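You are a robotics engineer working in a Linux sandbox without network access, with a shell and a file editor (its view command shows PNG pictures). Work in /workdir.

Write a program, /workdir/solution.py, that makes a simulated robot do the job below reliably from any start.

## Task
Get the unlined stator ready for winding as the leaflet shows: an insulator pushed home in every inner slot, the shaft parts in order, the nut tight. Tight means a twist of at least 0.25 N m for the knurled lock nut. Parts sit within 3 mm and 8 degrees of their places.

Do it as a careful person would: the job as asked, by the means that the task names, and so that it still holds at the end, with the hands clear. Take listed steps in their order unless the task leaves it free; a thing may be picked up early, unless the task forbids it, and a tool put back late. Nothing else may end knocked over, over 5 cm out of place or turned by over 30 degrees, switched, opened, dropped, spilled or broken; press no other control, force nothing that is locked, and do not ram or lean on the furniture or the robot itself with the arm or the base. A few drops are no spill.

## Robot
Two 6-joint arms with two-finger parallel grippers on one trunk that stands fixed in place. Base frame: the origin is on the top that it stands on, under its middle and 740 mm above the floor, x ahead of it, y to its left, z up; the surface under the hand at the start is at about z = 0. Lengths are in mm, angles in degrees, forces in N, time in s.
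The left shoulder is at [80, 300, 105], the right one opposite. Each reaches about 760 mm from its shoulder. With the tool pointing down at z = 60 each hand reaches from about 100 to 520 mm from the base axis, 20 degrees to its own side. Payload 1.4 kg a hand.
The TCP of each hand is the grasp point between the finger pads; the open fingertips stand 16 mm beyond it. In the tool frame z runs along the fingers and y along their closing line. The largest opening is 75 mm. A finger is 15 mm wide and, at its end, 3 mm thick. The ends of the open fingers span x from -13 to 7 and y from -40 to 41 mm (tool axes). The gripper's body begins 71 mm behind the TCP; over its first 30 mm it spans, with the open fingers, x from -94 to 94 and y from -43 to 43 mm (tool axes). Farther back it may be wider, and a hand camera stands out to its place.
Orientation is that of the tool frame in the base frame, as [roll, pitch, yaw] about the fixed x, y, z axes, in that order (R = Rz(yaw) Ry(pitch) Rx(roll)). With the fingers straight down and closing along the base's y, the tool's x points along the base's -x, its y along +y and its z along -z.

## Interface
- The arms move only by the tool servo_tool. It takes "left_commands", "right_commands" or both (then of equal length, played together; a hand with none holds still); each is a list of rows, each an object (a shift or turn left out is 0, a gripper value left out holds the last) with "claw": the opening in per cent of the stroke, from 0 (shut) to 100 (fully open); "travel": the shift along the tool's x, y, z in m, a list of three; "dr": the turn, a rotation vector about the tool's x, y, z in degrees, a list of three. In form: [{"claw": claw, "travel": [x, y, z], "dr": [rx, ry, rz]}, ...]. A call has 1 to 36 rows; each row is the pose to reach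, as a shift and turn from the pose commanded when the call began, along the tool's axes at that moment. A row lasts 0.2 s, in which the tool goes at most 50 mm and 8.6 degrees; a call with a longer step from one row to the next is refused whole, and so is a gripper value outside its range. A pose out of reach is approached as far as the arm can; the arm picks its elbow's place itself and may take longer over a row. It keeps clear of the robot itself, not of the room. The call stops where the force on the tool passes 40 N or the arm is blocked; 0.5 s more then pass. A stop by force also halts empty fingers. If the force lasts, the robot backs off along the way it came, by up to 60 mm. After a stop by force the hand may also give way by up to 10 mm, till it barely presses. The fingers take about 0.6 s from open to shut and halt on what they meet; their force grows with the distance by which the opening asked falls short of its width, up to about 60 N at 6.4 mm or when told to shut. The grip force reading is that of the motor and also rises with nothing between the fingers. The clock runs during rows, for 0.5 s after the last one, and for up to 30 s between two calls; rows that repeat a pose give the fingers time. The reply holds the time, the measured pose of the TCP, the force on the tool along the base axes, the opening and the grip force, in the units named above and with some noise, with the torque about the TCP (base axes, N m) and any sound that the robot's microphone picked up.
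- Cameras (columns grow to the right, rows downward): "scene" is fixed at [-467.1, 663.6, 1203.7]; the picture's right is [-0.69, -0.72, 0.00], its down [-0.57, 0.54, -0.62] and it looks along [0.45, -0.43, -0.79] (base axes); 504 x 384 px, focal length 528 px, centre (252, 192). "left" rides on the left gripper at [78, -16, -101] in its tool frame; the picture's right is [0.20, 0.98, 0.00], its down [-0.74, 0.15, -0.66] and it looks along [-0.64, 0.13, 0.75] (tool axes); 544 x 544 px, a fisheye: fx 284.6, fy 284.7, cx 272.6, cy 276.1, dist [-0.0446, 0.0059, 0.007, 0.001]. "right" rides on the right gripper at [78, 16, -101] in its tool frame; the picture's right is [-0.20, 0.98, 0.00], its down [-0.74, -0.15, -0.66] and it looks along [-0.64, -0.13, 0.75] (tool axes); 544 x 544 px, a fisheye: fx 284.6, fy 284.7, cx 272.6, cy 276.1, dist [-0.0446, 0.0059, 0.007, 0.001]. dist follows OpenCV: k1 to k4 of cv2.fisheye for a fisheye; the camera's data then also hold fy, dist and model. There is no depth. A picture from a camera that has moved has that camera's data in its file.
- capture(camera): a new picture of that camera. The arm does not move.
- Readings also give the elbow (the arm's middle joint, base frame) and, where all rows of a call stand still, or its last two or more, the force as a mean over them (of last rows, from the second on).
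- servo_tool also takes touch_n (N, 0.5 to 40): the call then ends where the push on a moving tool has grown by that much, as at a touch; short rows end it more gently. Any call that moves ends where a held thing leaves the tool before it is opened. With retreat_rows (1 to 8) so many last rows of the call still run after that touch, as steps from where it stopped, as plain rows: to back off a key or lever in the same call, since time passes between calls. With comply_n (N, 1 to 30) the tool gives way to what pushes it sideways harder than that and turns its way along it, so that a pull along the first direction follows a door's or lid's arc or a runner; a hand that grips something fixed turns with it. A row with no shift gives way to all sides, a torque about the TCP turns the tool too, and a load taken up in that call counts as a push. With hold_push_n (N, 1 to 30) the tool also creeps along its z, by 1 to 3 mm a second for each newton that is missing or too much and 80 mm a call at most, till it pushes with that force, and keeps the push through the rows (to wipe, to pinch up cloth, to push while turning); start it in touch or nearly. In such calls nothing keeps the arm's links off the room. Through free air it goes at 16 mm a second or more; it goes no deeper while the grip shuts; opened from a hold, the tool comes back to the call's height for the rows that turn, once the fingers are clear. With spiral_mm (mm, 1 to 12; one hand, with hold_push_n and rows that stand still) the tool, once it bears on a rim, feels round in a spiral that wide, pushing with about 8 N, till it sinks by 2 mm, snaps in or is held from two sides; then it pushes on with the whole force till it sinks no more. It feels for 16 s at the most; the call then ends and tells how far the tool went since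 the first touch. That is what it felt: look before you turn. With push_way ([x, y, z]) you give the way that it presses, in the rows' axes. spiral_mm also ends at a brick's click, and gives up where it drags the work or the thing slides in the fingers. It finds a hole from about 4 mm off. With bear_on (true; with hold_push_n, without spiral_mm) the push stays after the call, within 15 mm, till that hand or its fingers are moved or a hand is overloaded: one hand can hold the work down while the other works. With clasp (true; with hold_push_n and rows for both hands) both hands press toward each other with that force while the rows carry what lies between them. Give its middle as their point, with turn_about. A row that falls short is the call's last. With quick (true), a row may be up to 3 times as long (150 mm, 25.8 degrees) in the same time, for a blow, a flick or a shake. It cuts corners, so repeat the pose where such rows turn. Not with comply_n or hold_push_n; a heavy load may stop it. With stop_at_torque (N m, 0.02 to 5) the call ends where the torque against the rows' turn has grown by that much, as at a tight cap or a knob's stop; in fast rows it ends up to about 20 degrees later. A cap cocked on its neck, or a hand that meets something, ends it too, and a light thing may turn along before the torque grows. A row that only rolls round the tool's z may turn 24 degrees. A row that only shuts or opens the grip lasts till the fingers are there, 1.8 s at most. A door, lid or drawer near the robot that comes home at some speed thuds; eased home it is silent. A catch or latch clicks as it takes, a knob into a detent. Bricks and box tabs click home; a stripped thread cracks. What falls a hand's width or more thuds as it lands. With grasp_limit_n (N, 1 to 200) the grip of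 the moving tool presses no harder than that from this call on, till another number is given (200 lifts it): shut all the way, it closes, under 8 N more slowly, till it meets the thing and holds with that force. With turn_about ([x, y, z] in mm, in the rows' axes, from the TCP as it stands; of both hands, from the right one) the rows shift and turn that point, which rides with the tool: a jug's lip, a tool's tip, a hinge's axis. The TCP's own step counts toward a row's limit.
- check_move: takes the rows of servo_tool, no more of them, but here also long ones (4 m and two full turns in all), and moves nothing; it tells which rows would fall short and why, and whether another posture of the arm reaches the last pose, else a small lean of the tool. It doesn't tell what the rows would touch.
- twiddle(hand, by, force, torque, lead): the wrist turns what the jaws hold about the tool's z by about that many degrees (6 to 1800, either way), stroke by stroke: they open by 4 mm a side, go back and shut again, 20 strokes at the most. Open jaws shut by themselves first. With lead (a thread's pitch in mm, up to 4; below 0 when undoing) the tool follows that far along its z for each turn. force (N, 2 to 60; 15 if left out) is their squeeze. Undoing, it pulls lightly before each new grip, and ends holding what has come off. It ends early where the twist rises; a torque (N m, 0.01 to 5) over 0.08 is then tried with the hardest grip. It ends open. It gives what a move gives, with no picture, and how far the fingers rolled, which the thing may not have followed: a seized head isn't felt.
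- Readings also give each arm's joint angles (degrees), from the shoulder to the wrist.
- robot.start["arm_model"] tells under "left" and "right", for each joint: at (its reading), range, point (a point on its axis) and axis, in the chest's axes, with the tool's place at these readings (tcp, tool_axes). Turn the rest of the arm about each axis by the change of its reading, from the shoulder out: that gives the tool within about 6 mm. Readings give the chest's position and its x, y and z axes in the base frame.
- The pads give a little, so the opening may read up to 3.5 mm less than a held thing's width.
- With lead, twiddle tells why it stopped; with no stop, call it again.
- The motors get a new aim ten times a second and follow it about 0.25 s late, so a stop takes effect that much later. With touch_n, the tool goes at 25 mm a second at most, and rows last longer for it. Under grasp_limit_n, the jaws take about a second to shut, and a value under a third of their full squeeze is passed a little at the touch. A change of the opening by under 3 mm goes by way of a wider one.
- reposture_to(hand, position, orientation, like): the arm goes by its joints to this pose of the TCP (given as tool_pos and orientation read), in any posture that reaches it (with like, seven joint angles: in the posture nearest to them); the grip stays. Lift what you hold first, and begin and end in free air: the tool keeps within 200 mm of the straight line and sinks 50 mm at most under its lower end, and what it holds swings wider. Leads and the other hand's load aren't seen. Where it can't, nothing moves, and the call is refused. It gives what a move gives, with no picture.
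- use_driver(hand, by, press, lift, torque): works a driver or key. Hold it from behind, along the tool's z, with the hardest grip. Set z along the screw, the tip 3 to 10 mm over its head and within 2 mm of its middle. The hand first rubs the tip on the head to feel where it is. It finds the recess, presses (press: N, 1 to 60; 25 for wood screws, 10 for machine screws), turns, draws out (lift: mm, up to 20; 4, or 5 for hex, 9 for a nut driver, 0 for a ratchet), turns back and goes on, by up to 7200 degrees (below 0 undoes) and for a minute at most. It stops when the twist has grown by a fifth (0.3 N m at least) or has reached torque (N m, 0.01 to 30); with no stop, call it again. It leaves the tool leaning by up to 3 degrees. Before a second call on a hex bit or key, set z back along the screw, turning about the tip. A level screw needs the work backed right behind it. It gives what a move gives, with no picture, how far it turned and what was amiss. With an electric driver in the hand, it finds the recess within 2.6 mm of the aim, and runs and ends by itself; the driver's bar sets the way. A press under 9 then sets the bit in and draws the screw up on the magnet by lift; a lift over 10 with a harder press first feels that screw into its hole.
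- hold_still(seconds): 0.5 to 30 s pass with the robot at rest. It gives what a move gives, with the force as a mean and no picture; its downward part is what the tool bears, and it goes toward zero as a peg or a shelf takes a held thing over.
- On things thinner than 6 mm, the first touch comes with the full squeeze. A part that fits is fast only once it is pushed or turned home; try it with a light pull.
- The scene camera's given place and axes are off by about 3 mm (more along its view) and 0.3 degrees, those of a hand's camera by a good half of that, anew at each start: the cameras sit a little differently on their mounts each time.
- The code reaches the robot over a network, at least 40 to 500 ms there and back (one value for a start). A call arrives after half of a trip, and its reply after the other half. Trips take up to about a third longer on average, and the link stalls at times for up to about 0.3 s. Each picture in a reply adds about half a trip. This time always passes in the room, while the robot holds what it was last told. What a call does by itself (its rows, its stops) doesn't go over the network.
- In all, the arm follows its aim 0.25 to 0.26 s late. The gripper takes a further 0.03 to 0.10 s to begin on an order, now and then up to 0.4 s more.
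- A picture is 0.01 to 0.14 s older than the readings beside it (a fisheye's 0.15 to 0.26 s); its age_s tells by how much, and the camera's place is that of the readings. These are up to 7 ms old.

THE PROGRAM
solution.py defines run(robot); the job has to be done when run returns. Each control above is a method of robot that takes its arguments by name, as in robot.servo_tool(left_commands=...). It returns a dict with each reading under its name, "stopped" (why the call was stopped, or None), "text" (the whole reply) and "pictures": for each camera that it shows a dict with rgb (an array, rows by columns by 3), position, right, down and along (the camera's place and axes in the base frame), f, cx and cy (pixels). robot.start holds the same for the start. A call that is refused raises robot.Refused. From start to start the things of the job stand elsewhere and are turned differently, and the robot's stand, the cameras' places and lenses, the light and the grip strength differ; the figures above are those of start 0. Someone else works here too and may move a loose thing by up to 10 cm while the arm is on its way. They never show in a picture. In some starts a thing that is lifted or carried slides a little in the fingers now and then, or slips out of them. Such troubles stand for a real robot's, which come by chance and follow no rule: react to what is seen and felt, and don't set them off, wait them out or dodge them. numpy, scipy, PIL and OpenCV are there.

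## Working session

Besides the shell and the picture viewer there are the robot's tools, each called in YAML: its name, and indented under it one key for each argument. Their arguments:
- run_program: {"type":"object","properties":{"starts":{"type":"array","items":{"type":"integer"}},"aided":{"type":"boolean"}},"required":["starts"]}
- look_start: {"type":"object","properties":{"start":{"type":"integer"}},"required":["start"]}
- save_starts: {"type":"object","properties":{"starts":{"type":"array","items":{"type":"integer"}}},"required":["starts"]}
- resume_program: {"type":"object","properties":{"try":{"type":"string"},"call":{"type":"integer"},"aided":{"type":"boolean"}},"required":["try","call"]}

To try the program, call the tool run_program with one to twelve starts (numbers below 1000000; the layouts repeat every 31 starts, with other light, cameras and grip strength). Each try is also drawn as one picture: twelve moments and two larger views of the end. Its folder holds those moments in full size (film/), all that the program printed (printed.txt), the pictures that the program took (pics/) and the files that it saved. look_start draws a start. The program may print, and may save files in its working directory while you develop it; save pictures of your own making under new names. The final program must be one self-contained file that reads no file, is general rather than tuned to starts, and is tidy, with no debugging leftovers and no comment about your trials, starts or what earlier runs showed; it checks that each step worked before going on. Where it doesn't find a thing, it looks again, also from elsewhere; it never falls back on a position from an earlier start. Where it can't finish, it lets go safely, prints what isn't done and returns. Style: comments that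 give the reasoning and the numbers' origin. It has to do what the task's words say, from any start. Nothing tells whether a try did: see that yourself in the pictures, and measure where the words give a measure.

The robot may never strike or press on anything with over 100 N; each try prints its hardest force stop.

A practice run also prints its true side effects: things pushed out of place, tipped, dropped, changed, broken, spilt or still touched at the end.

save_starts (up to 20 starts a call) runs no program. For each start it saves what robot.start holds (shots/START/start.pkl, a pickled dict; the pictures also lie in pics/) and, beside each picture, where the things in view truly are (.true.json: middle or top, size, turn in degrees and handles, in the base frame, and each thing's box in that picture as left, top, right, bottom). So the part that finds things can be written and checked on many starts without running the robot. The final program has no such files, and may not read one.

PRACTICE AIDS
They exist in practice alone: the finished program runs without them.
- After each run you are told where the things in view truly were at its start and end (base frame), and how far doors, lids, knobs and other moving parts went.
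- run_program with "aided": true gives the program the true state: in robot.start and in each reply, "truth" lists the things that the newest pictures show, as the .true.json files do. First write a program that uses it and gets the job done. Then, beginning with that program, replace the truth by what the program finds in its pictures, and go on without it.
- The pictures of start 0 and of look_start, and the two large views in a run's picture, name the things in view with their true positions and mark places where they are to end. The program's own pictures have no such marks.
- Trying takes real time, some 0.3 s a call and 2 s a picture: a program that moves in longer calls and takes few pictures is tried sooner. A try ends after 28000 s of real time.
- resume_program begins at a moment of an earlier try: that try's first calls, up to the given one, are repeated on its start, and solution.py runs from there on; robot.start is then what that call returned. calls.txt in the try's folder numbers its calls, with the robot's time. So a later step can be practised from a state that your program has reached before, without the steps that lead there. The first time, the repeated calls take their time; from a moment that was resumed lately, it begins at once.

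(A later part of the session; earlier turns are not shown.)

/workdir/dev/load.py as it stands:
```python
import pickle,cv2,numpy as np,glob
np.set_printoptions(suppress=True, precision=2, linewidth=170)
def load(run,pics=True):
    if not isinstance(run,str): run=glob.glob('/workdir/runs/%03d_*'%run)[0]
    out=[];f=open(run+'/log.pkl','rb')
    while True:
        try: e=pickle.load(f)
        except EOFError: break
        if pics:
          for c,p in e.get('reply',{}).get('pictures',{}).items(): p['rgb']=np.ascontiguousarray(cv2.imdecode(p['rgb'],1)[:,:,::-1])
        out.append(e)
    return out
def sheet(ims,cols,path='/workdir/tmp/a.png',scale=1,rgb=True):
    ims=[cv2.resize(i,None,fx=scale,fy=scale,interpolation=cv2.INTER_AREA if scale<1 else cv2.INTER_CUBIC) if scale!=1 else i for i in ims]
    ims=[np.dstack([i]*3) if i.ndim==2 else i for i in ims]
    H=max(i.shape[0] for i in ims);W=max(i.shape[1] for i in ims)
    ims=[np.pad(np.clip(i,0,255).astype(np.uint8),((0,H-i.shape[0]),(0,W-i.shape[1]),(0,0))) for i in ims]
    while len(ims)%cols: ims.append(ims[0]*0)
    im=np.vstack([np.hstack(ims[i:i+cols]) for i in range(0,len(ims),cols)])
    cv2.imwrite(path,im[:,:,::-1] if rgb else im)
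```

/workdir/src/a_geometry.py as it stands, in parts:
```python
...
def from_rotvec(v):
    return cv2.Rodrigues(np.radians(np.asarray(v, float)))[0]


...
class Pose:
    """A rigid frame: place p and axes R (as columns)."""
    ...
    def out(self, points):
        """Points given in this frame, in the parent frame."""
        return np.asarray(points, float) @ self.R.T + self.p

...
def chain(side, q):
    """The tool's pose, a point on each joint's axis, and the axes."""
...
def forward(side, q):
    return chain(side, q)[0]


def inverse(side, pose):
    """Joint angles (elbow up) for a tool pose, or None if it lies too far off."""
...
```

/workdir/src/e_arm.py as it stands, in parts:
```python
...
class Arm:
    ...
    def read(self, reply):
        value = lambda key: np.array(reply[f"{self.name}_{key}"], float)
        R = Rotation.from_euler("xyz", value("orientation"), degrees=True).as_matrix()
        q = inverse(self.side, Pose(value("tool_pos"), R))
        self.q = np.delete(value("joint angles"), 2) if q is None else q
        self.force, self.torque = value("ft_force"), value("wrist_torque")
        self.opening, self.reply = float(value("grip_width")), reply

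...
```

```bash
cd /workdir && export OMP_NUM_THREADS=1; for s in 0 3 4 5 6 8 12 17; do echo $s $(stat -c '%y' runs/024_start$s/log.pkl | cut -c12-19) $(ls -t --time-style=+%T -l runs/024_start$s/state_*.pkl 2>/dev/null| tail -1 | awk '{print $6}'); done; python3 - <<'E'
exec(open('dev/load.py').read())
for s in (0,3,5,6,12):
    L=load('runs/024_start%d'%s,False)
    import collections
    t=collections.Counter(); n=collections.Counter()
    for e in L:
        if 'real' in e and e['n']<650:
            k=e['call']+('+pic' if e['reply'].get('pictures') else ''); t[k]+=e['real']; n[k]+=1
    last=[e for e in L if 'real' in e and e['n']<650][-1]
    print(s,{k:(n[k],round(t[k])) for k in t}, last['reply']['time'])
E
du -sh runs; df -h /workdir | tail -1
```

```text
0 00:41:34 00:09:30
3 01:07:02 00:10:05
4 01:56:23 00:10:22
5 01:25:54 00:09:48
6 03:32:04 00:10:28
8 00:49:07 00:09:29
12 02:50:54 00:10:27
17 00:09:23
0 {'servo_tool': (346, 1873), 'capture+pic': (102, 284)} 839.6
3 {'servo_tool': (461, 3189), 'capture+pic': (172, 434)} 1145.9
5 {'servo_tool': (503, 3476), 'capture+pic': (146, 441)} 1424.3
2.1G	runs
/dev/vda        252G  3.6G   78G   5% /Traceback (most recent call last):
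  File "<stdin>", line 10, in <module>
KeyError: 'time'
```

```bash
cd /workdir && export OMP_NUM_THREADS=1; cat > tmp/oor.py <<'E'
import sys
exec(open('dev/load.py').read())
src=''.join(open(f).read() for f in sorted(glob.glob('src/*.py')))
log=lambda *a:None
exec(src)
np.set_printoptions(suppress=True, precision=0, linewidth=200)
for run in sys.argv[1:]:
    L=load('runs/'+run,False); seen=0; prev=None
    for e in L:
        if e['call']=='servo_tool':
            r=e['reply']; ks=[k for k in r if 'out of reach' in k]
            if ks and seen<5:
                seen+=1
                name='left' if 'left_commands' in e['args'] else 'right'
                print(run,e['n'],name,len(e['args'][name+'_commands']),'from',np.array(prev[name+'_joint angles']),'to',np.array(r[name+'_joint angles']),np.array(r[name+'_tool_pos']))
                print('     ',[ (k,r[k]) for k in ks])
            prev=r
E
python3 tmp/oor.py 024_start0 024_start8 024_start17 024_start12
```

```text
024_start0 302 left 10 from [-90. -20.   0. 143.  73.  59.  55.] to [-90. -18.   0. 145.  70.  59.  55.] [176. 389.  74.]
      [('left hand out of reach, approached as far as the arm can', "row 2 (row 2: the arm would meet the robot's body; short by 19.0 mm and 3.0 degrees)")]
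024_start0 360 right 32 from [-60. -11.   0.  92.  82.  92.   1.] to [102.  -5.   0. 131.  79. 111. -32.] [ 118. -182.   87.]
      [('right hand out of reach, approached as far as the arm can', "row 30 (row 30: the arm would meet the robot's body; short by 11.0 mm and 9.0 degrees)")]
024_start0 362 right 4 from [102.  -6.   0. 127.  84. 111. -33.] to [104.  -6.   0. 128.  83. 111. -33.] [ 116. -179.  106.]
      [('right hand out of reach, approached as far as the arm can', "row 1 (row 1: the arm would meet the robot's body; short by 10.0 mm and 3.0 degrees)")]
024_start0 367 left 10 from [-89. -20.   0. 142.  73.  59.  55.] to [-89. -19.   0. 145.  69.  59.  56.] [178. 390.  73.]
      [('left hand out of reach, approached as far as the arm can', "row 2 (row 2: the arm would meet the robot's body; short by 20.0 mm and 3.0 degrees)")]
024_start0 371 left 10 from [-91. -22.   0. 144.  72.  59.  56.] to [-90. -20.   0. 146.  69.  59.  56.] [176. 388.  74.]
      [('left hand out of reach, approached as far as the arm can', "row 1 (row 1: the arm would meet the robot's body; short by 6.0 mm and 0.0 degrees)")]
024_start8 405 right 5 from [76. 52.  0. 41. 79. 97. 74.] to [ 85.  49.   0.  50.  74. 120.  86.] [151. 189.  60.]
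      [('right hand out of reach, approached as far as the arm can', 'row 4 (row 4: the arm would meet the other arm; short by 1.0 mm and 4.0 degrees)')]
024_start8 406 right 4 from [ 85.  49.   0.  50.  74. 120.  86.] to [ 85.  48.   0.  49.  76. 121.  87.] [152. 188.  72.]
      [('right hand out of reach, approached as far as the arm can', 'row 3 (row 3: the arm would meet the other arm; short by 6.0 mm and 0.0 degrees)')]
024_start8 407 right 33 from [ 85.  48.   0.  49.  76. 121.  87.] to [ 85.  48.   0.  46.  78. 121.  87.] [152. 190.  83.]
      [('right hand out of reach, approached as far as the arm can', 'row 1 (row 1: the arm would meet the other arm; short by 26.0 mm and 2.0 degrees)')]
024_start8 408 right 4 from [ 85.  48.   0.  46.  78. 121.  87.] to [ 85.  48.   0.  43.  81. 121.  87.] [153. 188.  97.]
      [('right hand out of reach, approached as far as the arm can', 'row 3 (row 3: the arm would meet the other arm; short by 10.0 mm and 0.0 degrees)')]
024_start8 411 right 5 from [76. 52.  0. 39. 81. 98. 80.] to [ 84.  50.   0.  48.  76. 120.  89.] [151. 190.  61.]
      [('right hand out of reach, approached as far as the arm can', 'row 4 (row 4: the arm would meet the other arm; short by 2.0 mm and 4.0 degrees)')]
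024_start17 74 right 11 from [68. 45.  0. 30. 64. 90. -2.] to [ 80.  48.   0.  25.  71. 106. -38.] [228. 217. 205.]
      [('right hand out of reach, approached as far as the arm can', 'row 8 (row 8: the arm would meet the other arm; short by 8.0 mm and 7.0 degrees)')]
024_start12 79 left 11 from [-60. -11.   0.  92.  84.  90.  -1.] to [ -0.  -9.   0. 131.  82.  78.  28.] [149. 246.  90.]
      [('left hand out of reach, approached as far as the arm can', "row 9 (row 9: the arm would meet the robot's body; short by 12.0 mm and 2.0 degrees)")]
024_start12 1993 right 21 from [ 71. -13.   0.  96.  87.  90. -86.] to [ 49. -19.   0. 101.  87.  90. -52.] [ 209. -182.  205.]
      [('right hand out of reach, approached as far as the arm can', 'row 8 (row 8: joint 4 at its end (1 is at the shoulder); short by 6.0 mm and 4.0 degrees)')]
```

```bash
cd /workdir && ls tmp | head -100; grep -l check_move dev/*.py; sed -n 1,40p dev/exp10.py; ls runs
```

```text
a.png
b.png
c1.py
c2.py
c3.py
cmd.py
cov.py
cov2.py
edit.py
fit.py
g1.txt
g2.txt
gen.py
gen2.py
k.py
kin.py
lay.pkl
lay.py
leaf.py
lm.py
m0.png
m1.png
m2.png
m3.png
mont.py
n1.py
o0.txt
o1.txt
obs.pkl
oor.py
p1.py
p2.py
p3.py
p4.py
q1.py
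q2.py
q3.py
q4.py
q5.py
q6.py
ring.py
rings.pkl
s0.png
s1.png
s1.py
s2.py
t.py
t2.py
t3.py
tab.py
v.py
v2.py
v3.py
v4.py
v5.py
v6.py
v7.py
v8.py
v9.py
zs.pkl
dev/exp10.py
import re, pickle
def log(*a): pass
def run(robot):
    out = []
    for name, combos in (('left', itertools.product((20, 42, 70), (25, 50), (0, 20, -20, 45, -45, 70, -70, 90, -90, 110), (-36, -24, -12, 0, 15, 34))),):
        arm = Arm(robot, name); now = 75
        for opening, z, yaw, lean in combos:
            if opening != now: arm.claw = opening; arm.send([arm.command] * 4); now = opening
            if opening == 70 and z == 50: continue
            origin = forward(arm.side, arm.command).inv()
            R = rot_z(yaw) @ rot_y(-lean) @ DOWN; rows = []
            rs = [270, 240] + list(range(220, 49, -5)[:34]); Q = []
            for r in rs:
                tool = Pose(np.array([60 + r, 300, z - (opening == 70) * 15.]) - R @ PINCH, R); step = origin * tool; Q.append(inverse(arm.side, tool))
                rows.append({"travel": (step.p / 1000).tolist(), "dr": to_rotvec(step.R).tolist(), "claw": opening / 0.75})
            t = robot.check_move(left_commands=rows)['text']
            out.append((opening, z, yaw, lean, rs, Q, t))
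    pickle.dump(out, open('probe.pkl', 'wb'))
002_start1
004_start1
005_start1
006_start5
007_start1
008_start17
008_start2
008_start25
008_start9
009_start1
010_start1
011_start1
012_start1
013_start1
014_start1
015_start0
015_start1
015_start3
015_start4
015_start5
015_start6
015_start7
015_start8
016_start0
016_start5
017_start0
018_start0
019_start0
020_start0
021_start0
022_start0
023_start0
024_start0
024_start12
024_start17
024_start3
024_start4
024_start5
024_start6
024_start8
```

View /workdir/runs/024_start0/film.png

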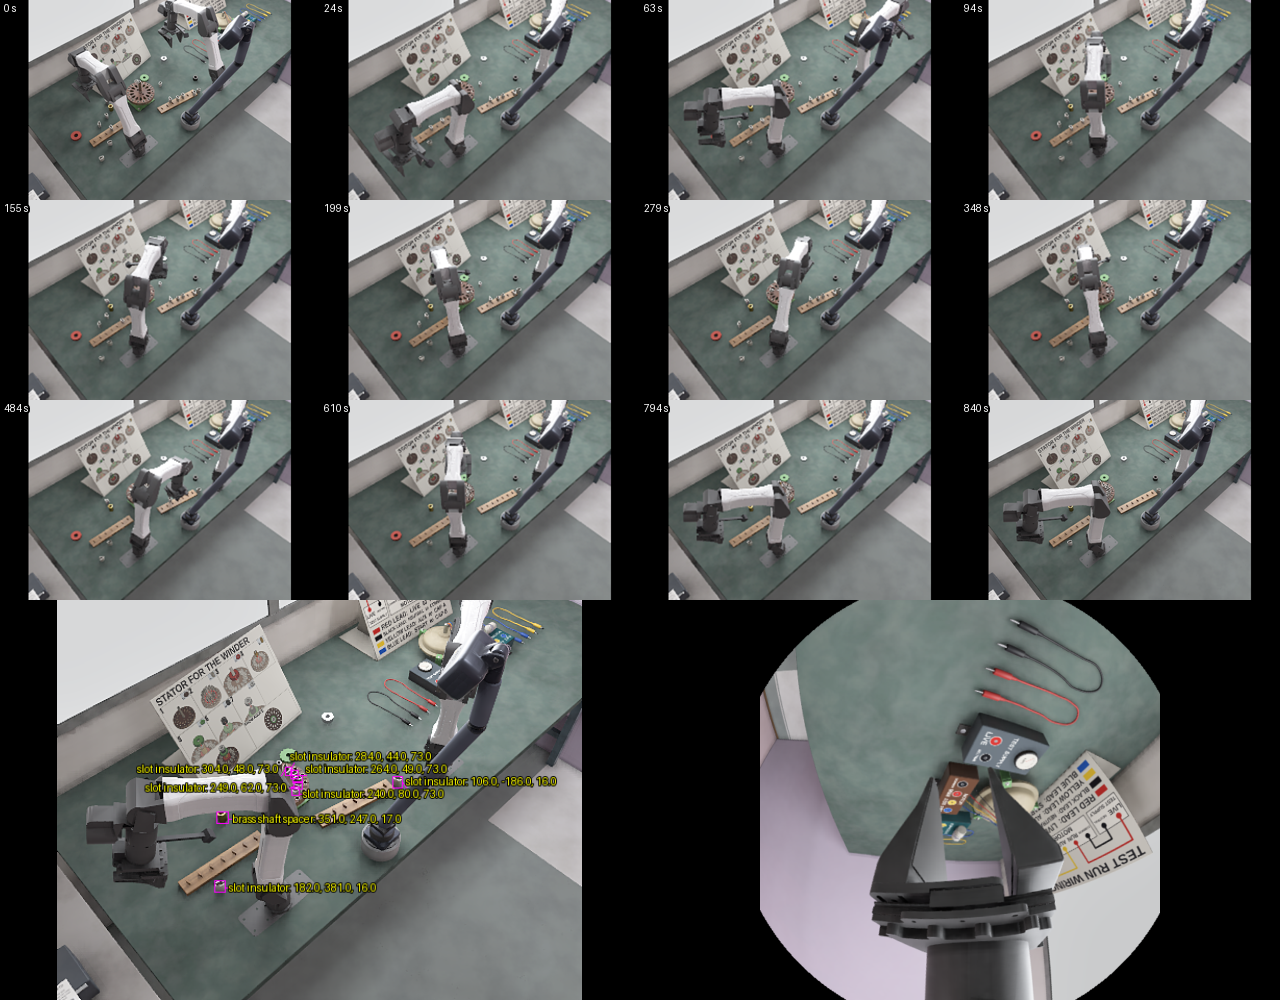

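```bash
cd /workdir && export OMP_NUM_THREADS=1; cat > tmp/oor2.py <<'E'
import sys
exec(open('dev/load.py').read())
src=''.join(open(f).read() for f in sorted(glob.glob('src/*.py')))
log=lambda *a:None
exec(src)
np.set_printoptions(suppress=True, precision=0, linewidth=200)
for run,n in (('024_start0',302),('024_start0',371),('024_start12',79),('024_start8',405),('024_start17',74)):
    L=[e for e in load('runs/'+run,False) if e['call']=='servo_tool']
    i=[k for k,e in enumerate(L) if e['n']==n][0]; e=L[i]; p=L[i-1]['reply']
    name='left' if 'left_commands' in e['args'] else 'right'; side=1 if name=='left' else -1
    q0=np.delete(p[name+'_joint angles'],2); T=forward(side,q0)
    print(run,n,name, 'other', np.array(p[('left' if side<0 else 'right')+'_joint angles']))
    for r in e['args'][name+'_commands']:
        t=T*Pose(np.array(r['travel'])*1000,from_rotvec(r['dr'])); q=inverse(side,t); _,P,_=chain(side,q)
        print('  ',q,t.p,'elbow',P[2],'p4',P[3],'p5',P[4],'cam',t.out([95,-16*side,-120]),'back',t.out([-97,0,-60]))
E
python3 tmp/oor2.py | cut -c1-200 | awk 'NR<=12 || /start/ || NR>24' | head -50; python3 -c "
import pickle
s=pickle.load(open('shots/0/start.pkl','rb'))
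print(s['arm_model']['left'])"
```

```text
024_start0 302 left other [-60. -11.   0.  92.  82.  92.   1.]
   [-90. -17. 145.  68.  60.  54.] [175. 392.  69.] elbow [ 60. 241. 357.] p4 [ 61. 472. 254.] p5 [ 61. 451. 183.] cam [189. 390. 223.] back [ 78. 450.  65.]
   [-88. -16. 148.  64.  62.  56.] [172. 388.  51.] elbow [ 59. 248. 359.] p4 [ 65. 471. 241.] p5 [ 64. 450. 170.] cam [194. 389. 203.] back [ 75. 448.  51.]
   [-88. -16. 148.  64.  62.  56.] [172. 388.  51.] elbow [ 59. 248. 359.] p4 [ 65. 471. 241.] p5 [ 64. 450. 170.] cam [194. 389. 203.] back [ 75. 448.  51.]
   [-90. -15. 148.  63.  59.  53.] [174. 391.  53.] elbow [ 60. 250. 360.] p4 [ 59. 471. 238.] p5 [ 59. 451. 166.] cam [187. 388. 206.] back [ 77. 451.  49.]
   [-90. -15. 149.  62.  59.  53.] [174. 391.  49.] elbow [ 60. 252. 360.] p4 [ 59. 471. 234.] p5 [ 59. 451. 163.] cam [187. 388. 203.] back [ 77. 451.  46.]
   [-90. -14. 149.  61.  59.  53.] [174. 391.  46.] elbow [ 60. 254. 361.] p4 [ 59. 471. 231.] p5 [ 59. 451. 160.] cam [187. 388. 199.] back [ 77. 451.  42.]
   [-90. -14. 150.  60.  59.  53.] [174. 391.  43.] elbow [ 60. 257. 361.] p4 [ 59. 471. 228.] p5 [ 59. 451. 156.] cam [187. 388. 196.] back [ 77. 451.  39.]
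   [-90. -13. 150.  59.  59.  53.] [174. 391.  39.] elbow [ 60. 259. 362.] p4 [ 59. 471. 224.] p5 [ 59. 451. 153.] cam [187. 388. 193.] back [ 77. 451.  36.]
   [-90. -13. 150.  59.  59.  53.] [174. 391.  39.] elbow [ 60. 259. 362.] p4 [ 59. 471. 224.] p5 [ 59. 451. 153.] cam [187. 388. 193.] back [ 77. 451.  36.]
   [-90. -13. 150.  59.  59.  53.] [174. 391.  39.] elbow [ 60. 259. 362.] p4 [ 59. 471. 224.] p5 [ 59. 451. 153.] cam [187. 388. 193.] back [ 77. 451.  36.]
024_start0 371 left other [-59. -10.   0.  92.  81.  92.   1.]
024_start12 79 left other [-60. -10.   0.  91.  85.  90.  -1.]
   [-45.  -9. 101.  82.  87.   7.] [213. 435. 173.] elbow [ 44. 284. 366.] p4 [219. 459. 416.] p5 [224. 464. 342.] cam [156. 346. 285.] back [267. 509. 241.]
   [-38.  -9. 106.  82.  86.  10.] [222. 403. 156.] elbow [ 43. 287. 366.] p4 [240. 442. 396.] p5 [241. 443. 322.] cam [164. 326. 277.] back [282. 478. 217.]
   [-32.  -9. 110.  82.  85.  13.] [223. 370. 140.] elbow [ 43. 289. 366.] p4 [257. 422. 376.] p5 [254. 420. 302.] cam [168. 305. 268.] back [291. 445. 193.]
   [-25.  -9. 115.  82.  83.  17.] [219. 338. 126.] elbow [ 43. 292. 366.] p4 [271. 399. 356.] p5 [262. 394. 283.] cam [168. 284. 261.] back [294. 412. 170.]
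   [-18.  -8. 119.  81.  82.  20.] [208. 309. 113.] elbow [ 43. 294. 366.] p4 [280. 373. 336.] p5 [266. 369. 263.] cam [164. 263. 253.] back [290. 379. 148.]
   [-12.  -8. 123.  81.  80.  23.] [192. 282. 101.] elbow [ 43. 296. 366.] p4 [285. 347. 316.] p5 [265. 343. 245.] cam [157. 243. 246.] back [281. 349. 127.]
   [ -5.  -8. 128.  81.  79.  26.] [171. 260.  91.] elbow [ 44. 299. 366.] p4 [285. 321. 296.] p5 [259. 318. 227.] cam [146. 225. 239.] back [265. 322. 108.]
   [  1.  -8. 132.  80.  78.  29.] [147. 242.  83.] elbow [ 45. 300. 367.] p4 [280. 295. 277.] p5 [249. 296. 210.] cam [132. 209. 232.] back [245. 298.  91.]
   [  1.  -8. 132.  80.  78.  29.] [147. 242.  83.] elbow [ 45. 300. 367.] p4 [280. 295. 277.] p5 [249. 296. 210.] cam [132. 209. 232.] back [245. 298.  91.]
   [  1.  -8. 132.  80.  78.  29.] [147. 242.  83.] elbow [ 45. 300. 367.] p4 [280. 295. 277.] p5 [249. 296. 210.] cam [132. 209. 232.] back [245. 298.  91.]
024_start8 405 right other [-60. -11.   0.  92.  84.  90.  -1.]
   [ 79.  51.  43.  78. 104.  78.] [155. 189.  71.] elbow [104. -79. 272.] p4 [152. 164. 315.] p5 [154. 174. 242.] cam [ 32. 196. 162.] back [233. 183. 154.]
   [ 81.  50.  46.  77. 111.  82.] [154. 190.  67.] elbow [ 94. -80. 275.] p4 [132. 166. 311.] p5 [133. 176. 237.] cam [ 21. 201. 145.] back [222. 181. 158.]
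   [ 84.  49.  48.  75. 117.  85.] [152. 190.  65.] elbow [ 84. -82. 278.] p4 [112. 167. 306.] p5 [113. 177. 232.] cam [ 12. 206. 129.] back [209. 180. 163.]
   [ 86.  48.  51.  74. 124.  89.] [150. 191.  66.] elbow [ 75. -84. 281.] p4 [ 92. 167. 301.] p5 [ 92. 176. 228.] cam [  4. 209. 114.] back [196. 178. 169.]
   [ 89.  47.  54.  72. 130.  92.] [147. 193.  69.] elbow [ 65. -86. 284.] p4 [ 72. 166. 296.] p5 [ 72. 174. 223.] cam [ -2. 212. 101.] back [181. 175. 176.]
024_start17 74 right other [-60. -11.   0.  92.  79.  90.  -2.]
   [70. 46. 28. 66. 92. -7.] [262. 212. 202.] elbow [ 134. -103.  288.] p4 [210. 102. 413.] p5 [227. 147. 357.] cam [202.  73. 231.] back [262. 250. 309.]
   [ 71.  47.  27.  67.  94. -12.] [256. 212. 201.] elbow [ 128. -100.  287.] p4 [198. 107. 413.] p5 [213. 152. 356.] cam [204.  71. 232.] back [245. 255. 306.]
   [ 73.  47.  27.  68.  97. -17.] [251. 213. 200.] elbow [122. -97. 285.] p4 [186. 112. 412.] p5 [200. 156. 354.] cam [207.  70. 235.] back [228. 259. 302.]
   [ 75.  47.  26.  69.  99. -23.] [245. 214. 201.] elbow [117. -94. 284.] p4 [174. 116. 412.] p5 [186. 160. 353.] cam [209.  69. 239.] back [210. 263. 298.]
   [ 76.  48.  26.  69. 101. -28.] [240. 215. 202.] elbow [111. -91. 283.] p4 [162. 120. 411.] p5 [172. 164. 352.] cam [211.  70. 245.] back [193. 265. 294.]
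   [ 78.  48.  25.  70. 104. -33.] [234. 216. 204.] elbow [105. -88. 281.] p4 [149. 124. 410.] p5 [159. 167. 351.] cam [212.  72. 252.] back [177. 267. 289.]
   [ 80.  48.  24.  71. 106. -39.] [227. 217. 206.] elbow [ 99. -86. 280.] p4 [137. 127. 410.] p5 [145. 170. 350.] cam [213.  74. 261.] back [160. 268. 284.]
   [ 82.  49.  24.  72. 109. -44.] [221. 219. 210.] elbow [ 92. -83. 279.] p4 [124. 130. 409.] p5 [130. 172. 348.] cam [213.  78. 271.] back [144. 268. 279.]
   [ 83.  49.  23.  73. 111. -49.] [214. 221. 213.] elbow [ 86. -81. 277.] p4 [111. 133. 408.] p5 [116. 174. 347.] cam [211.  83. 281.] back [128. 267. 273.]
   [ 83.  49.  23.  73. 111. -49.] [214. 221. 213.] elbow [ 86. -81. 277.] p4 [111. 133. 408.] p5 [116. 174. 347.] cam [211.  83. 281.] back [128. 267. 273.]
   [ 83.  49.  23.  73. 111. -49.] [214. 221. 213.] elbow [ 86. -81. 277.] p4 [111. 133. 408.] p5 [116. 174. 347.] cam [211.  83. 281.] back [128. 267. 273.]
{'at': [0.45, 25.13, 0.0, 74.95, 80.34, 89.29, 0.55], 'range': [[-148.0, 173.0], [-88.0, 118.0], [0.0, 0.0], [2.0, 175.0], [-88.0, 88.0], [2.0, 178.0], [-118.0, 118.0]], 'point': [[60.0, 300.0, -40.9], [80.0, 299.8, 0.0], [80.0, 299.8, 0.0], [192.1, 298.9, 239.0], [443.8, 297.0, 255.2], [482.8, 296.7, 180.9], [443.0, 296.6, 145.9]], 'axis': [[0.0, 0.0, -1.0], [0.0078, 1.0, 0.0], [0.0, 0.0, 0.0], [0.0078, 1.0, 0.0], [0.0078, 1.0, 0.0], [0.9999, -0.0078, -0.0074], [0.0075, 0.0124, 0.9999]], 'slides': [False, False, False, False, False, False, False], 'tcp': [398.1, 294.9, 15.2], 'tool_axes': [[-1.0, -0.0018, 0.0075], [-0.0019, 0.9999, -0.0124], [-0.0075, -0.0124, -0.9999]]}
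```

```bash
cd /workdir && export OMP_NUM_THREADS=1; ls runs/02[0-3]*/probe.pkl; python3 - <<'E'
import pickle,glob,re,numpy as np
np.set_printoptions(suppress=True, precision=0, linewidth=200)
f=sorted(glob.glob('runs/02[0-3]*/probe.pkl'))[-1]
D=pickle.load(open(f,'rb'))
for d in D[:300:60]: print(d[:4], d[6][:700]); print()
ok=[]
for op,z,yaw,lean,rs,Q,t in D:
    m=re.findall(r'[Rr]ow (\d+)',t)
    first=int(m[0]) if m else 37
    ok+=[q for q in Q[:first-1] if q is not None]
ok=np.array(ok); print(len(ok),ok.max(0),ok.min(0)); print(ok[np.argsort(-ok[:,2])[:8]])
E
cat tmp/q6.py | head -40
```

```text
runs/023_start0/probe.pkl
(20, 25, 0, -36) left hand would fall short: row 1, 31, 32, 33, 34, 35, 36 (row 1: joint 4 at its end (1 is at the shoulder); short by 51.0 mm and 17.0 degrees; no clear posture reaches the last pose from here; it does with the tool turned by [24.0, 0.0, -18.0] degrees about the base axes)

(20, 50, 0, -36) left hand would fall short: row 1, 2, 3, 4, 5, 32, 33, 34, 35, 36 (row 1: joint 4 at its end (1 is at the shoulder); short by 51.0 mm and 22.0 degrees; no clear posture reaches the last pose from here)

(42, 25, 0, -36) left hand would fall short: row 1, 31, 32, 33, 34, 35, 36 (row 1: joint 4 at its end (1 is at the shoulder); short by 51.0 mm and 17.0 degrees; no clear posture reaches the last pose from here; it does with the tool turned by [0.0, 30.0, 0.0] degrees about the base axes)

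(42, 50, 0, -36) left hand would fall short: row 1, 2, 3, 4, 5, 32, 33, 34, 35, 36 (row 1: joint 4 at its end (1 is at the shoulder); short by 51.0 mm and 22.0 degrees; no clear posture reaches the last pose from here)

(70, 25, 0, -36) left hand would fall short: row 1, 31, 32, 33, 34, 35, 36 (row 1: joint 4 at its end (1 is at the shoulder); short by 34.0 mm and 11.0 degrees; no clear posture reaches the last pose from here; it does with the tool turned by [0.0, 30.0, 0.0] degrees about the base axes)

6408 [ 58.  41. 159.  86. 124. 119.] [ -64.  -53.   85.   15.   55. -119.]
[[ 10. -42. 159.  33. 106.  26.]
 [ 10. -40. 158.  32. 106.  25.]
 [  9. -39. 158.  30. 106.  25.]
 [ 13. -53. 158.  46. 108.  29.]
 [ 13. -53. 158.  46. 108.  29.]
 [ -0. -37. 158.  25.  90.  -0.]
 [ 29. -45. 158.  57. 122.  71.]
 [ 13. -52. 158.  45. 108.  28.]]
exec(open('tmp/q4.py').read().split("if __name__")[0])
def fit(D,side,useE):
    C=[forward(side,d[7]+d[2]) for d in D];piv=Pose([300,side*200,120])
    def res(x):
        E=piv.nudged(x[:6]*useE)*piv.inv()
        r=[]
        for c,d in zip(C,D):
            q=inverse(side,E*c)
            r.append((q-d[7]-x[6:12]*d[3]-x[12:18]*d[4])/0.2)
        return np.r_[np.ravel(r),x[:6]/[3,3,3,.5,.5,.5],(x[6:12]-FRICTION_LAG)/0.2,x[12:18]/[.01,.03,.03,.3,.3,.3]]
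    f=least_squares(res,np.r_[np.zeros(6),FRICTION_LAG,np.zeros(6)],loss='soft_l1')
    return f.x,(f.fun[:6*len(D)].reshape(-1,6)*0.2).std(0)
for run in ['015_start0','015_start1','015_start3','015_start4','015_start5']:
    for name,side in (('left',1),('right',-1)):
        D=[d for d in data('runs/'+run,name) if d[1]>2]
        x,s=fit(D,side,1);x0,s0=fit(D,side,0)
        print(run[4:],name[0],len(D),'E',x[:6],'lag',x[6:12],'g',x[13:17],'rms',s,s0[1:4])
st=pickle.load(open('runs/017_start0/state_198.pkl','rb'))
for d in data('runs/018_start0','right',st['arms']['right'][1]): 
    if d[0]<225: print(d[0],d[2],d[3].astype(int),d[7])
```

```bash
cd /workdir && cat > dev/steps.py <<'E'
import sys,re,glob
# one line per step of a printed.txt
for pat in sys.argv[1:]:
  pat,*rng=pat.split(':'); lo,hi=(int(rng[0]),int(rng[1])) if rng else (0,99999)
  for d in sorted(glob.glob('/workdir/runs/'+pat)):
    print('==',d.split('/')[-1]); cur=None; out=[]; last=None; rep=0
    for l in open(d+'/printed.txt'):
        l=l.rstrip()
        m=re.match(r'STEP n=(\d+) t=(\d+) (.*?) \[(.*?)\] (\w+) (\w)\w+ yaw (-?\d+) lean (-?\d+) -> (.*)',l)
        if m:
            p=[round(float(x)) for x in m[4].split()]
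            tg=m[9] if len(m[9])<5 else 'bench'+str([round(float(x)) for x in re.findall(r'-?\d+\.?\d*',m[9])[:2]])+('L' if 'lying' in m[9] else '')
            out.append([int(m[1]),'%s t%s %s %s %s%s y%s l%s>%s'%(m[1],m[2],m[3].split()[-1][:3],str(p).replace(' ',''),'LY ' if m[5]!='up' else '',m[6].upper(),m[7],m[8],tg)]); continue
        if not out: continue
        f=lambda s:[float(x) for x in re.findall(r'-?\d+\.?\d*',s)]
        w=l.split()
        if len(w)<2: continue
        if w[0]=='END' or w[0]=='Traceback' or w[0]=='CAP': out.append([out[-1][0],l[:150]]); continue
        a=None
        if w[1]=='match': a='m%.0f'%(float(w[2])*100)
        elif w[1]=='width': a='w%+.1f'%(float(w[2])-float(w[3]))
        elif w[1]=='in' and w[2]=='hand': v=f(l)[1:]; a='h%.0f(%.1f,%.1f,%.1f|%.0f)'%(v[0]*100,v[1],v[2],v[3],max(v[4:],key=abs))
        elif w[1]=='upright': a='u%.1f'%f(l)[3]
        elif w[1]=='wiggled': a='wig%.1f'%f(l)[1]
        elif w[1]=='pushed': a='P%.1f'%f(l)[-1]
        elif w[1]=='put': a='put%s'%f(l)[1:4]
        elif w[1]=='inspect': a='INSP'
        elif w[1]=='stir': a='stir'
        elif w[1]=='found': a='found'
        elif w[1]=='MISHAP': a='!'+' '.join(w[2:]).replace('the ','').replace('insulator','ins')[:26]+'!'
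        if a and not (a==last and a[0]=='!') and len(out[-1][1])<330: out[-1][1]+=' '+a
        if a: last=a
    for n,s in out:
        if lo<=n<=hi: print(s)
E
python3 dev/steps.py 024_start0:0:365 024_start3 024_start5 024_start6
```

```text
== 024_start0
78 t102 ins [237,328,28] L y0 l0>8 m79 w-1.1 h60(0.8,0.6,-0.5|-2) u-8.2 P-0.8
95 t171 ins [234,259,28] L y0 l0>1 m77 w-0.1 h68(1.4,0.4,0.0|-0) u-5.1 P-0.9
114 t206 ins [140,460,16] L y0 l0>9 m83 w+2.0 found !jaws didn't close on ins!
128 t231 ins [322,296,16] L y0 l0>9 m80 w-0.7 h48(0.6,1.0,-1.1|-1) u-6.7 P-0.6
146 t268 ins [290,-61,16] L y0 l5>12 m66 w-0.9 h39(0.2,0.6,-0.1|1) u-3.7 wig10.5 P-0.5
167 t304 ins [305,355,16] L y0 l12>2 m85 w-0.9 h75(-1.1,0.6,-0.7|-0) u-6.0 P-2.0
186 t340 ins [398,28,16] L y-13 l0>3 m82 w-0.5 h75(-0.1,1.2,-1.3|-0) u-5.9 P-0.6
205 t374 ins [104,-147,28] L y0 l5>13 m63 w-0.3 h47(3.2,-0.1,1.3|-3) u-6.1 P-0.8
224 t410 ins [140,-54,28] L y0 l0>10 m67 w-0.6 h42(-0.8,0.6,0.3|1) u-7.3 P-0.7
244 t444 ins [134,-87,28] L y0 l5>11 m63 w-0.8 h39(0.3,0.5,-0.3|1) u-6.5 P-0.9
264 t479 ins [164,-17,28] L y13 l0>7 m78 w-0.3 h61(-1.4,0.4,-1.0|-0) u-6.5 P-0.8
281 t507 ins [400,238,16] L y180 l34>4 m79 w-0.5 h50(0.1,-0.3,0.5|-0) u-5.3 P-0.1
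299 t541 ins [181,381,16] L y-90 l33>6 m83 !left arm stopped: left han!
303 t551 ins [139,461,16] L y-69 l24>5 m84 w-0.2 h81(-0.2,1.2,1.1|2) u-5.4 !ins didn't go into slot 5! h78(-0.2,1.2,1.1|2) u-5.9 P-2.8 INSP !ins in slot 5 didn't feel ! P-1.1 P0.5 P-0.9
358 t647 ins [106,-188,16] R y-69 l33>0 !right arm stopped: right h!
361 t662 ins [106,-188,16] R y-69 l33>0
363 t664 ins [180,380,16] L y-90 l33>6 m82 !left arm stopped: left han!
== 024_start3
78 t102 ins [154,562,16] L y0 l0>9 m84 w-1.0 h52(-1.3,0.3,-1.0|0) u-5.5 P0.1
99 t180 ins [275,398,16] L y0 l0>10 m84 w-1.0 h40(0.6,0.4,0.0|0) u-8.1 P-0.0
118 t221 ins [218,426,28] L y0 l0>11 m84 w-1.0 h45(1.1,0.7,1.4|-1) u-7.6 P-0.1
135 t254 ins [231,-8,28] L y0 l0>8 m74 w-0.6 h58(1.1,0.1,-0.4|-0) u-3.8 wig10.0 P-0.2
155 t292 ins [180,-106,16] L y0 l5>13 m75 w-0.8 h57(2.7,-0.4,1.1|-2) u-4.8 wig9.6 P0.1
175 t329 ins [286,-56,16] L y0 l5>0 m71 w-0.9 h65(1.2,0.0,0.2|-1) u-7.2 P-0.2
192 t356 ins [231,-76,28] L y0 l0>2 m76 w-0.8 h71(1.2,0.3,0.1|0) u-8.1 P-0.3
210 t388 ins [134,459,16] L y0 l0>12 m83 w-1.0 h61(2.5,0.3,-0.0|-1) u-7.9 P-0.0
228 t418 ins [160,376,16] L y0 l12>3 m84 w-0.7 h71(0.8,0.0,0.1|-1) u-7.0 P-1.4
247 t453 ins [136,507,16] L y0 l0>1 m83 w-1.0 h73(1.2,0.2,-0.1|-0) u-8.0 P-0.3
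265 t487 ins [311,318,16] L y13 l12>7 m79 w-0.3 h55(1.2,0.2,-0.6|0) u-4.4 wig9.8 P-1.2
284 t525 ins [140,32,16] L y180 l34>4 m57 w-0.5 h54(-1.4,-0.2,0.9|1) u-3.9 wig5.9 !ins didn't go into slot 4! INSP !stator didn't show where i! h58(-1.7,-0.2,1.2|1) u-3.4 wig6.9 P1.0 P-0.4 P-0.3
340 t628 ins [176,246,16] L y-69 l24>6 m87 w-1.1 h84(-0.2,0.7,0.3|1) u-5.4 P-2.1
358 t664 ins [77,-154,16] R y180 l5>bench[336, 26] m77 w-0.9 h37(-0.7,0.6,0.7|-1) put[0.2, -1.0, -1.1]
376 t704 ins [340,23,16] L y70 l24>5 m90 w-0.8 h85(-1.2,-2.7,-1.0|-1) u-5.4 P-2.1 INSP P-0.8 P-1.3 P-1.6 P-1.5 INSP P-0.7 P-1.9 P-2.6 INSP !ins in slot 5 didn't feel ! P-0.6 P-1.4 P-2.3 INSP P-2.6 INSP !ins in slot 4 didn't feel ! P-1.3 P-1.6 INSP P-1.8 P-2.4 P-0.9 P-0.2 INSP P0.7 P-2.6 INSP !ins in slot 5 didn't feel ! P-2.0 P-0.2
END ['push the insulators home', 'put on the red hub guard', 'put on the brass spacer', 'put on the green index plate', 'put on the black collar', 'pu
== 024_start5
78 t126 ins [231,257,28] L y0 l12>2 m85 w-1.0 h77(-0.1,0.3,-0.2|-1) u-8.2 P-1.0
95 t197 ins [268,357,16] L y0 l12>7 m86 w+1.7 h70(-3.8,0.9,-1.8|-1) u-5.6 !ins didn't go into slot 7! h69(-3.6,0.9,-1.9|-1) u-5.4 !ins didn't go into slot 7! h69(-5.5,0.9,-2.7|-2) u-6.3 !ins didn't go into slot 7! h70(-5.0,0.7,-2.7|-3) put[1.7, 0.8, -1.8]
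136 t279 ins [367,277,16] L y180 l34>5 m82 w-0.4 h58(-1.1,-0.4,1.2|1) u-5.2 P0.9
155 t317 ins [415,233,16] L y-69 l24>10 m88 w+1.1 h55(-1.7,-0.8,-0.6|0) u-9.3 P-2.1
175 t361 ins [234,-284,28] R y0 l0>6 m81 w-0.7 h71(1.9,-0.1,0.1|-1) u-5.1 !ins didn't go into slot 6! h71(2.1,-0.1,0.2|-2) u-5.0 !ins didn't go into slot 6! h72(2.1,-0.1,0.2|-2) u-5.0 wig11.8 P-0.5
213 t442 ins [148,-90,16] R y0 l10>0 m84 w-0.8 h47(-3.0,-0.6,-0.8|3) u-5.4 !ins didn't go into slot 0! h48(-2.5,-0.5,-1.5|0) u-6.1 P-0.2
240 t497 ins [234,-250,28] R y0 l10>13 m78 w-0.9 h48(-0.4,-0.4,0.5|-0) u-6.7 P-0.0
257 t529 ins [179,180,16] R y-13 l12>12 m84 w-0.7 h66(1.6,-0.5,-0.2|-2) u-6.1 P-1.6
278 t576 ins [132,49,16] R y13 l0>11 m81 w-0.3 h70(-0.2,-0.7,0.2|-1) u-8.8 P-0.6
297 t615 ins [362,-317,16] R y180 l34>8 m76 w-0.6 h56(1.1,0.3,1.1|-1) u-3.9 wig10.4 P0.5
317 t656 ins [337,-150,16] L y180 l34>4 m80 w-0.3 h65(-1.9,-0.0,2.7|1) u-7.7 P1.0
339 t707 ins [102,133,16] L y0 l24>7 m87 w-0.9 h74(-2.3,0.1,0.3|-0) u-8.0 P-1.6
357 t746 ins [284,-126,6] LY R y15 l86>bench[371, -445]L m70 w+1.6 h85(0.1,0.2,-0.3|-6) put[0.4, 0.1, -0.6]
370 t781 ins [170,-393,6] LY R y-74 l86>bench[77, -567]L m73 w-0.9 h58(-0.4,0.8,-1.3|1) put[-0.4, 0.2, -0.4]
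382 t808 ins [295,-341,11] LY R y0 l86>bench[463, -384]L m67 w-0.6 h49(0.4,-0.2,0.3|1) put[-0.7, -0.4, -1.2]
396 t839 ins [368,-428,6] LY R y-74 l44>bench[430, -416] m73 w-0.5 h77(-0.9,0.8,-1.8|-0) put[-0.1, -0.5, -2.0]
413 t880 ins [428,-412,16] R y0 l10>1 m80 w-0.9 h58(-1.2,-0.2,-0.5|0) u-5.0 !ins didn't go into slot 1! h64(-1.0,-0.2,-0.5|0) u-4.9 wig11.0 P-0.4
443 t939 ins [64,-556,6] LY R y-74 l44>bench[398, -480] m76 w-0.7 h77(-0.5,-0.0,-0.7|0) put[-0.8, -0.3, -0.9]
463 t987 ins [395,-476,16] R y0 l10>3 m78 w+2.4 found !jaws didn't close on ins!
477 t1013 ins [397,-478,16] R y-69 l24>9 m91 w-0.6 h80(-0.8,1.1,-0.4|1) u-7.9 P-1.5
495 t1057 ins [463,-368,11] LY R y180 l44>bench[158, -576] m71 w-0.6 h61(-0.2,0.7,-1.9|2) put[0.4, -0.1, 0.1]
513 t1103 ins [160,-572,16] R y0 l10>3 m84 w-1.1 h62(0.7,-0.4,0.6|-0) u-7.5 P-0.5 INSP P-0.6 P-0.3 P-0.7 P-1.8 P0.8 INSP P-0.4 P-1.4 P-2.2 P-2.6 INSP !ins in slot 10 didn't feel! P-2.1 P-0.6 P-2.1 P-2.1 INSP P-1.4 P0.4 P-0.5 INSP P-0.1 P-2.3 P0.5 INSP P-2.8 INSP !ins in slot 0 didn't feel ! P-2.1 P-2.8 INSP !ins in slot 10 didn't feel!
END ['push the insulators home', 'put on the red hub guard', 'put on the brass spacer', 'put on the green index plate', 'put on the black collar', 'pu
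== 024_start6
78 t112 ins [231,155,28] L y0 l12>2 m84 w+1.7 h78(0.0,0.2,-0.3|-0) u-8.7 P-0.7
97 t180 ins [185,243,16] L y0 l12>7 m84 w-0.8 h71(-1.3,0.3,0.6|-2) u-6.2 P-0.6
120 t228 ins [158,40,16] R y0 l0>6 m84 w-0.9 h73(0.5,-0.4,-0.2|-1) u-9.2 P0.6
141 t277 ins [272,-380,16] R y0 l10>0 m76 w-0.7 h51(-1.3,-0.3,0.4|0) u-4.3 wig7.4 P0.5
164 t327 ins [268,-318,16] R y0 l10>13 m70 w-0.8 h43(-1.0,-1.0,-0.2|0) u-4.5 wig8.6 P0.6
182 t361 ins [163,-202,28] R y0 l5>5 m75 w-0.4 h74(-0.0,-0.5,-0.8|-0) u-6.1 P0.3
201 t398 ins [158,-270,28] R y-13 l0>12 m72 w-0.5 h70(-0.7,-0.3,0.9|-0) u-5.5 P0.5
221 t440 ins [160,-236,28] R y0 l10>1 m64 w-1.0 h49(-3.8,-0.9,-0.7|6) u-7.6 P0.6
241 t477 ins [408,190,16] R y180 l34>10 m83 w-0.8 h69(0.7,0.5,-3.2|2) u-8.0 P1.3
263 t521 ins [278,-119,16] R y-90 l33>9 m86 w-1.1 h89(-0.8,1.8,0.0|2) u-8.2 P-2.4
281 t560 ins [270,227,16] R y180 l34>8 m81 w-0.8 h52(-0.7,0.4,1.4|-1) u-5.8 P-3.1 INSP !ins in slot 8 didn't feel ! P0.3 P0.3 P-0.7
331 t664 ins [281,295,16] L y-13 l24>3 m83 w-0.7 h76(-1.3,0.5,-0.1|1) u-7.1 P-1.6
350 t704 ins [288,393,16] L y70 l33>4 m85 w-0.9 h78(-1.0,-0.3,0.4|-2) u-8.8 P-2.0
372 t751 ins [155,-303,28] R y0 l33>11 m83 w-1.0 h62(-0.2,-0.2,-0.1|-1) u-6.7 P-2.3 INSP P0.1 INSP P-2.0 P-0.8 P-1.6 INSP P0.7 P0.3 INSP P-2.3 P0.6 P1.0 INSP
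489 t985 gua [376,56,6] L y0 l24>None m91 w-1.9 h73(0.1,-0.4,2.4|-2) u-9.6 stir
509 t1037 spa [365,376,17] L y0 l28>None m89 w-1.1 h91(1.3,0.3,1.1|-2) u-8.2 stir stir
530 t1082 pla [324,-248,5] R y0 l20>None m59 w-0.9 h56(0.5,-0.1,-0.3|-1) u-7.5
546 t1114 col [108,-50,10] R y0 l20>None m64 w-0.8 h66(1.4,-0.5,0.7|-0) u-6.9
563 t1147 nut [359,-325,7] R y0 l20>None m81 w-1.4 h40(-0.1,0.0,-0.6|-0) !nut isn't on shaft! INSP !no lock nut is to be seen! INSP !no lock nut is within reac!
END ['put on the lock nut', 'tighten the nut'] 4309.2
```

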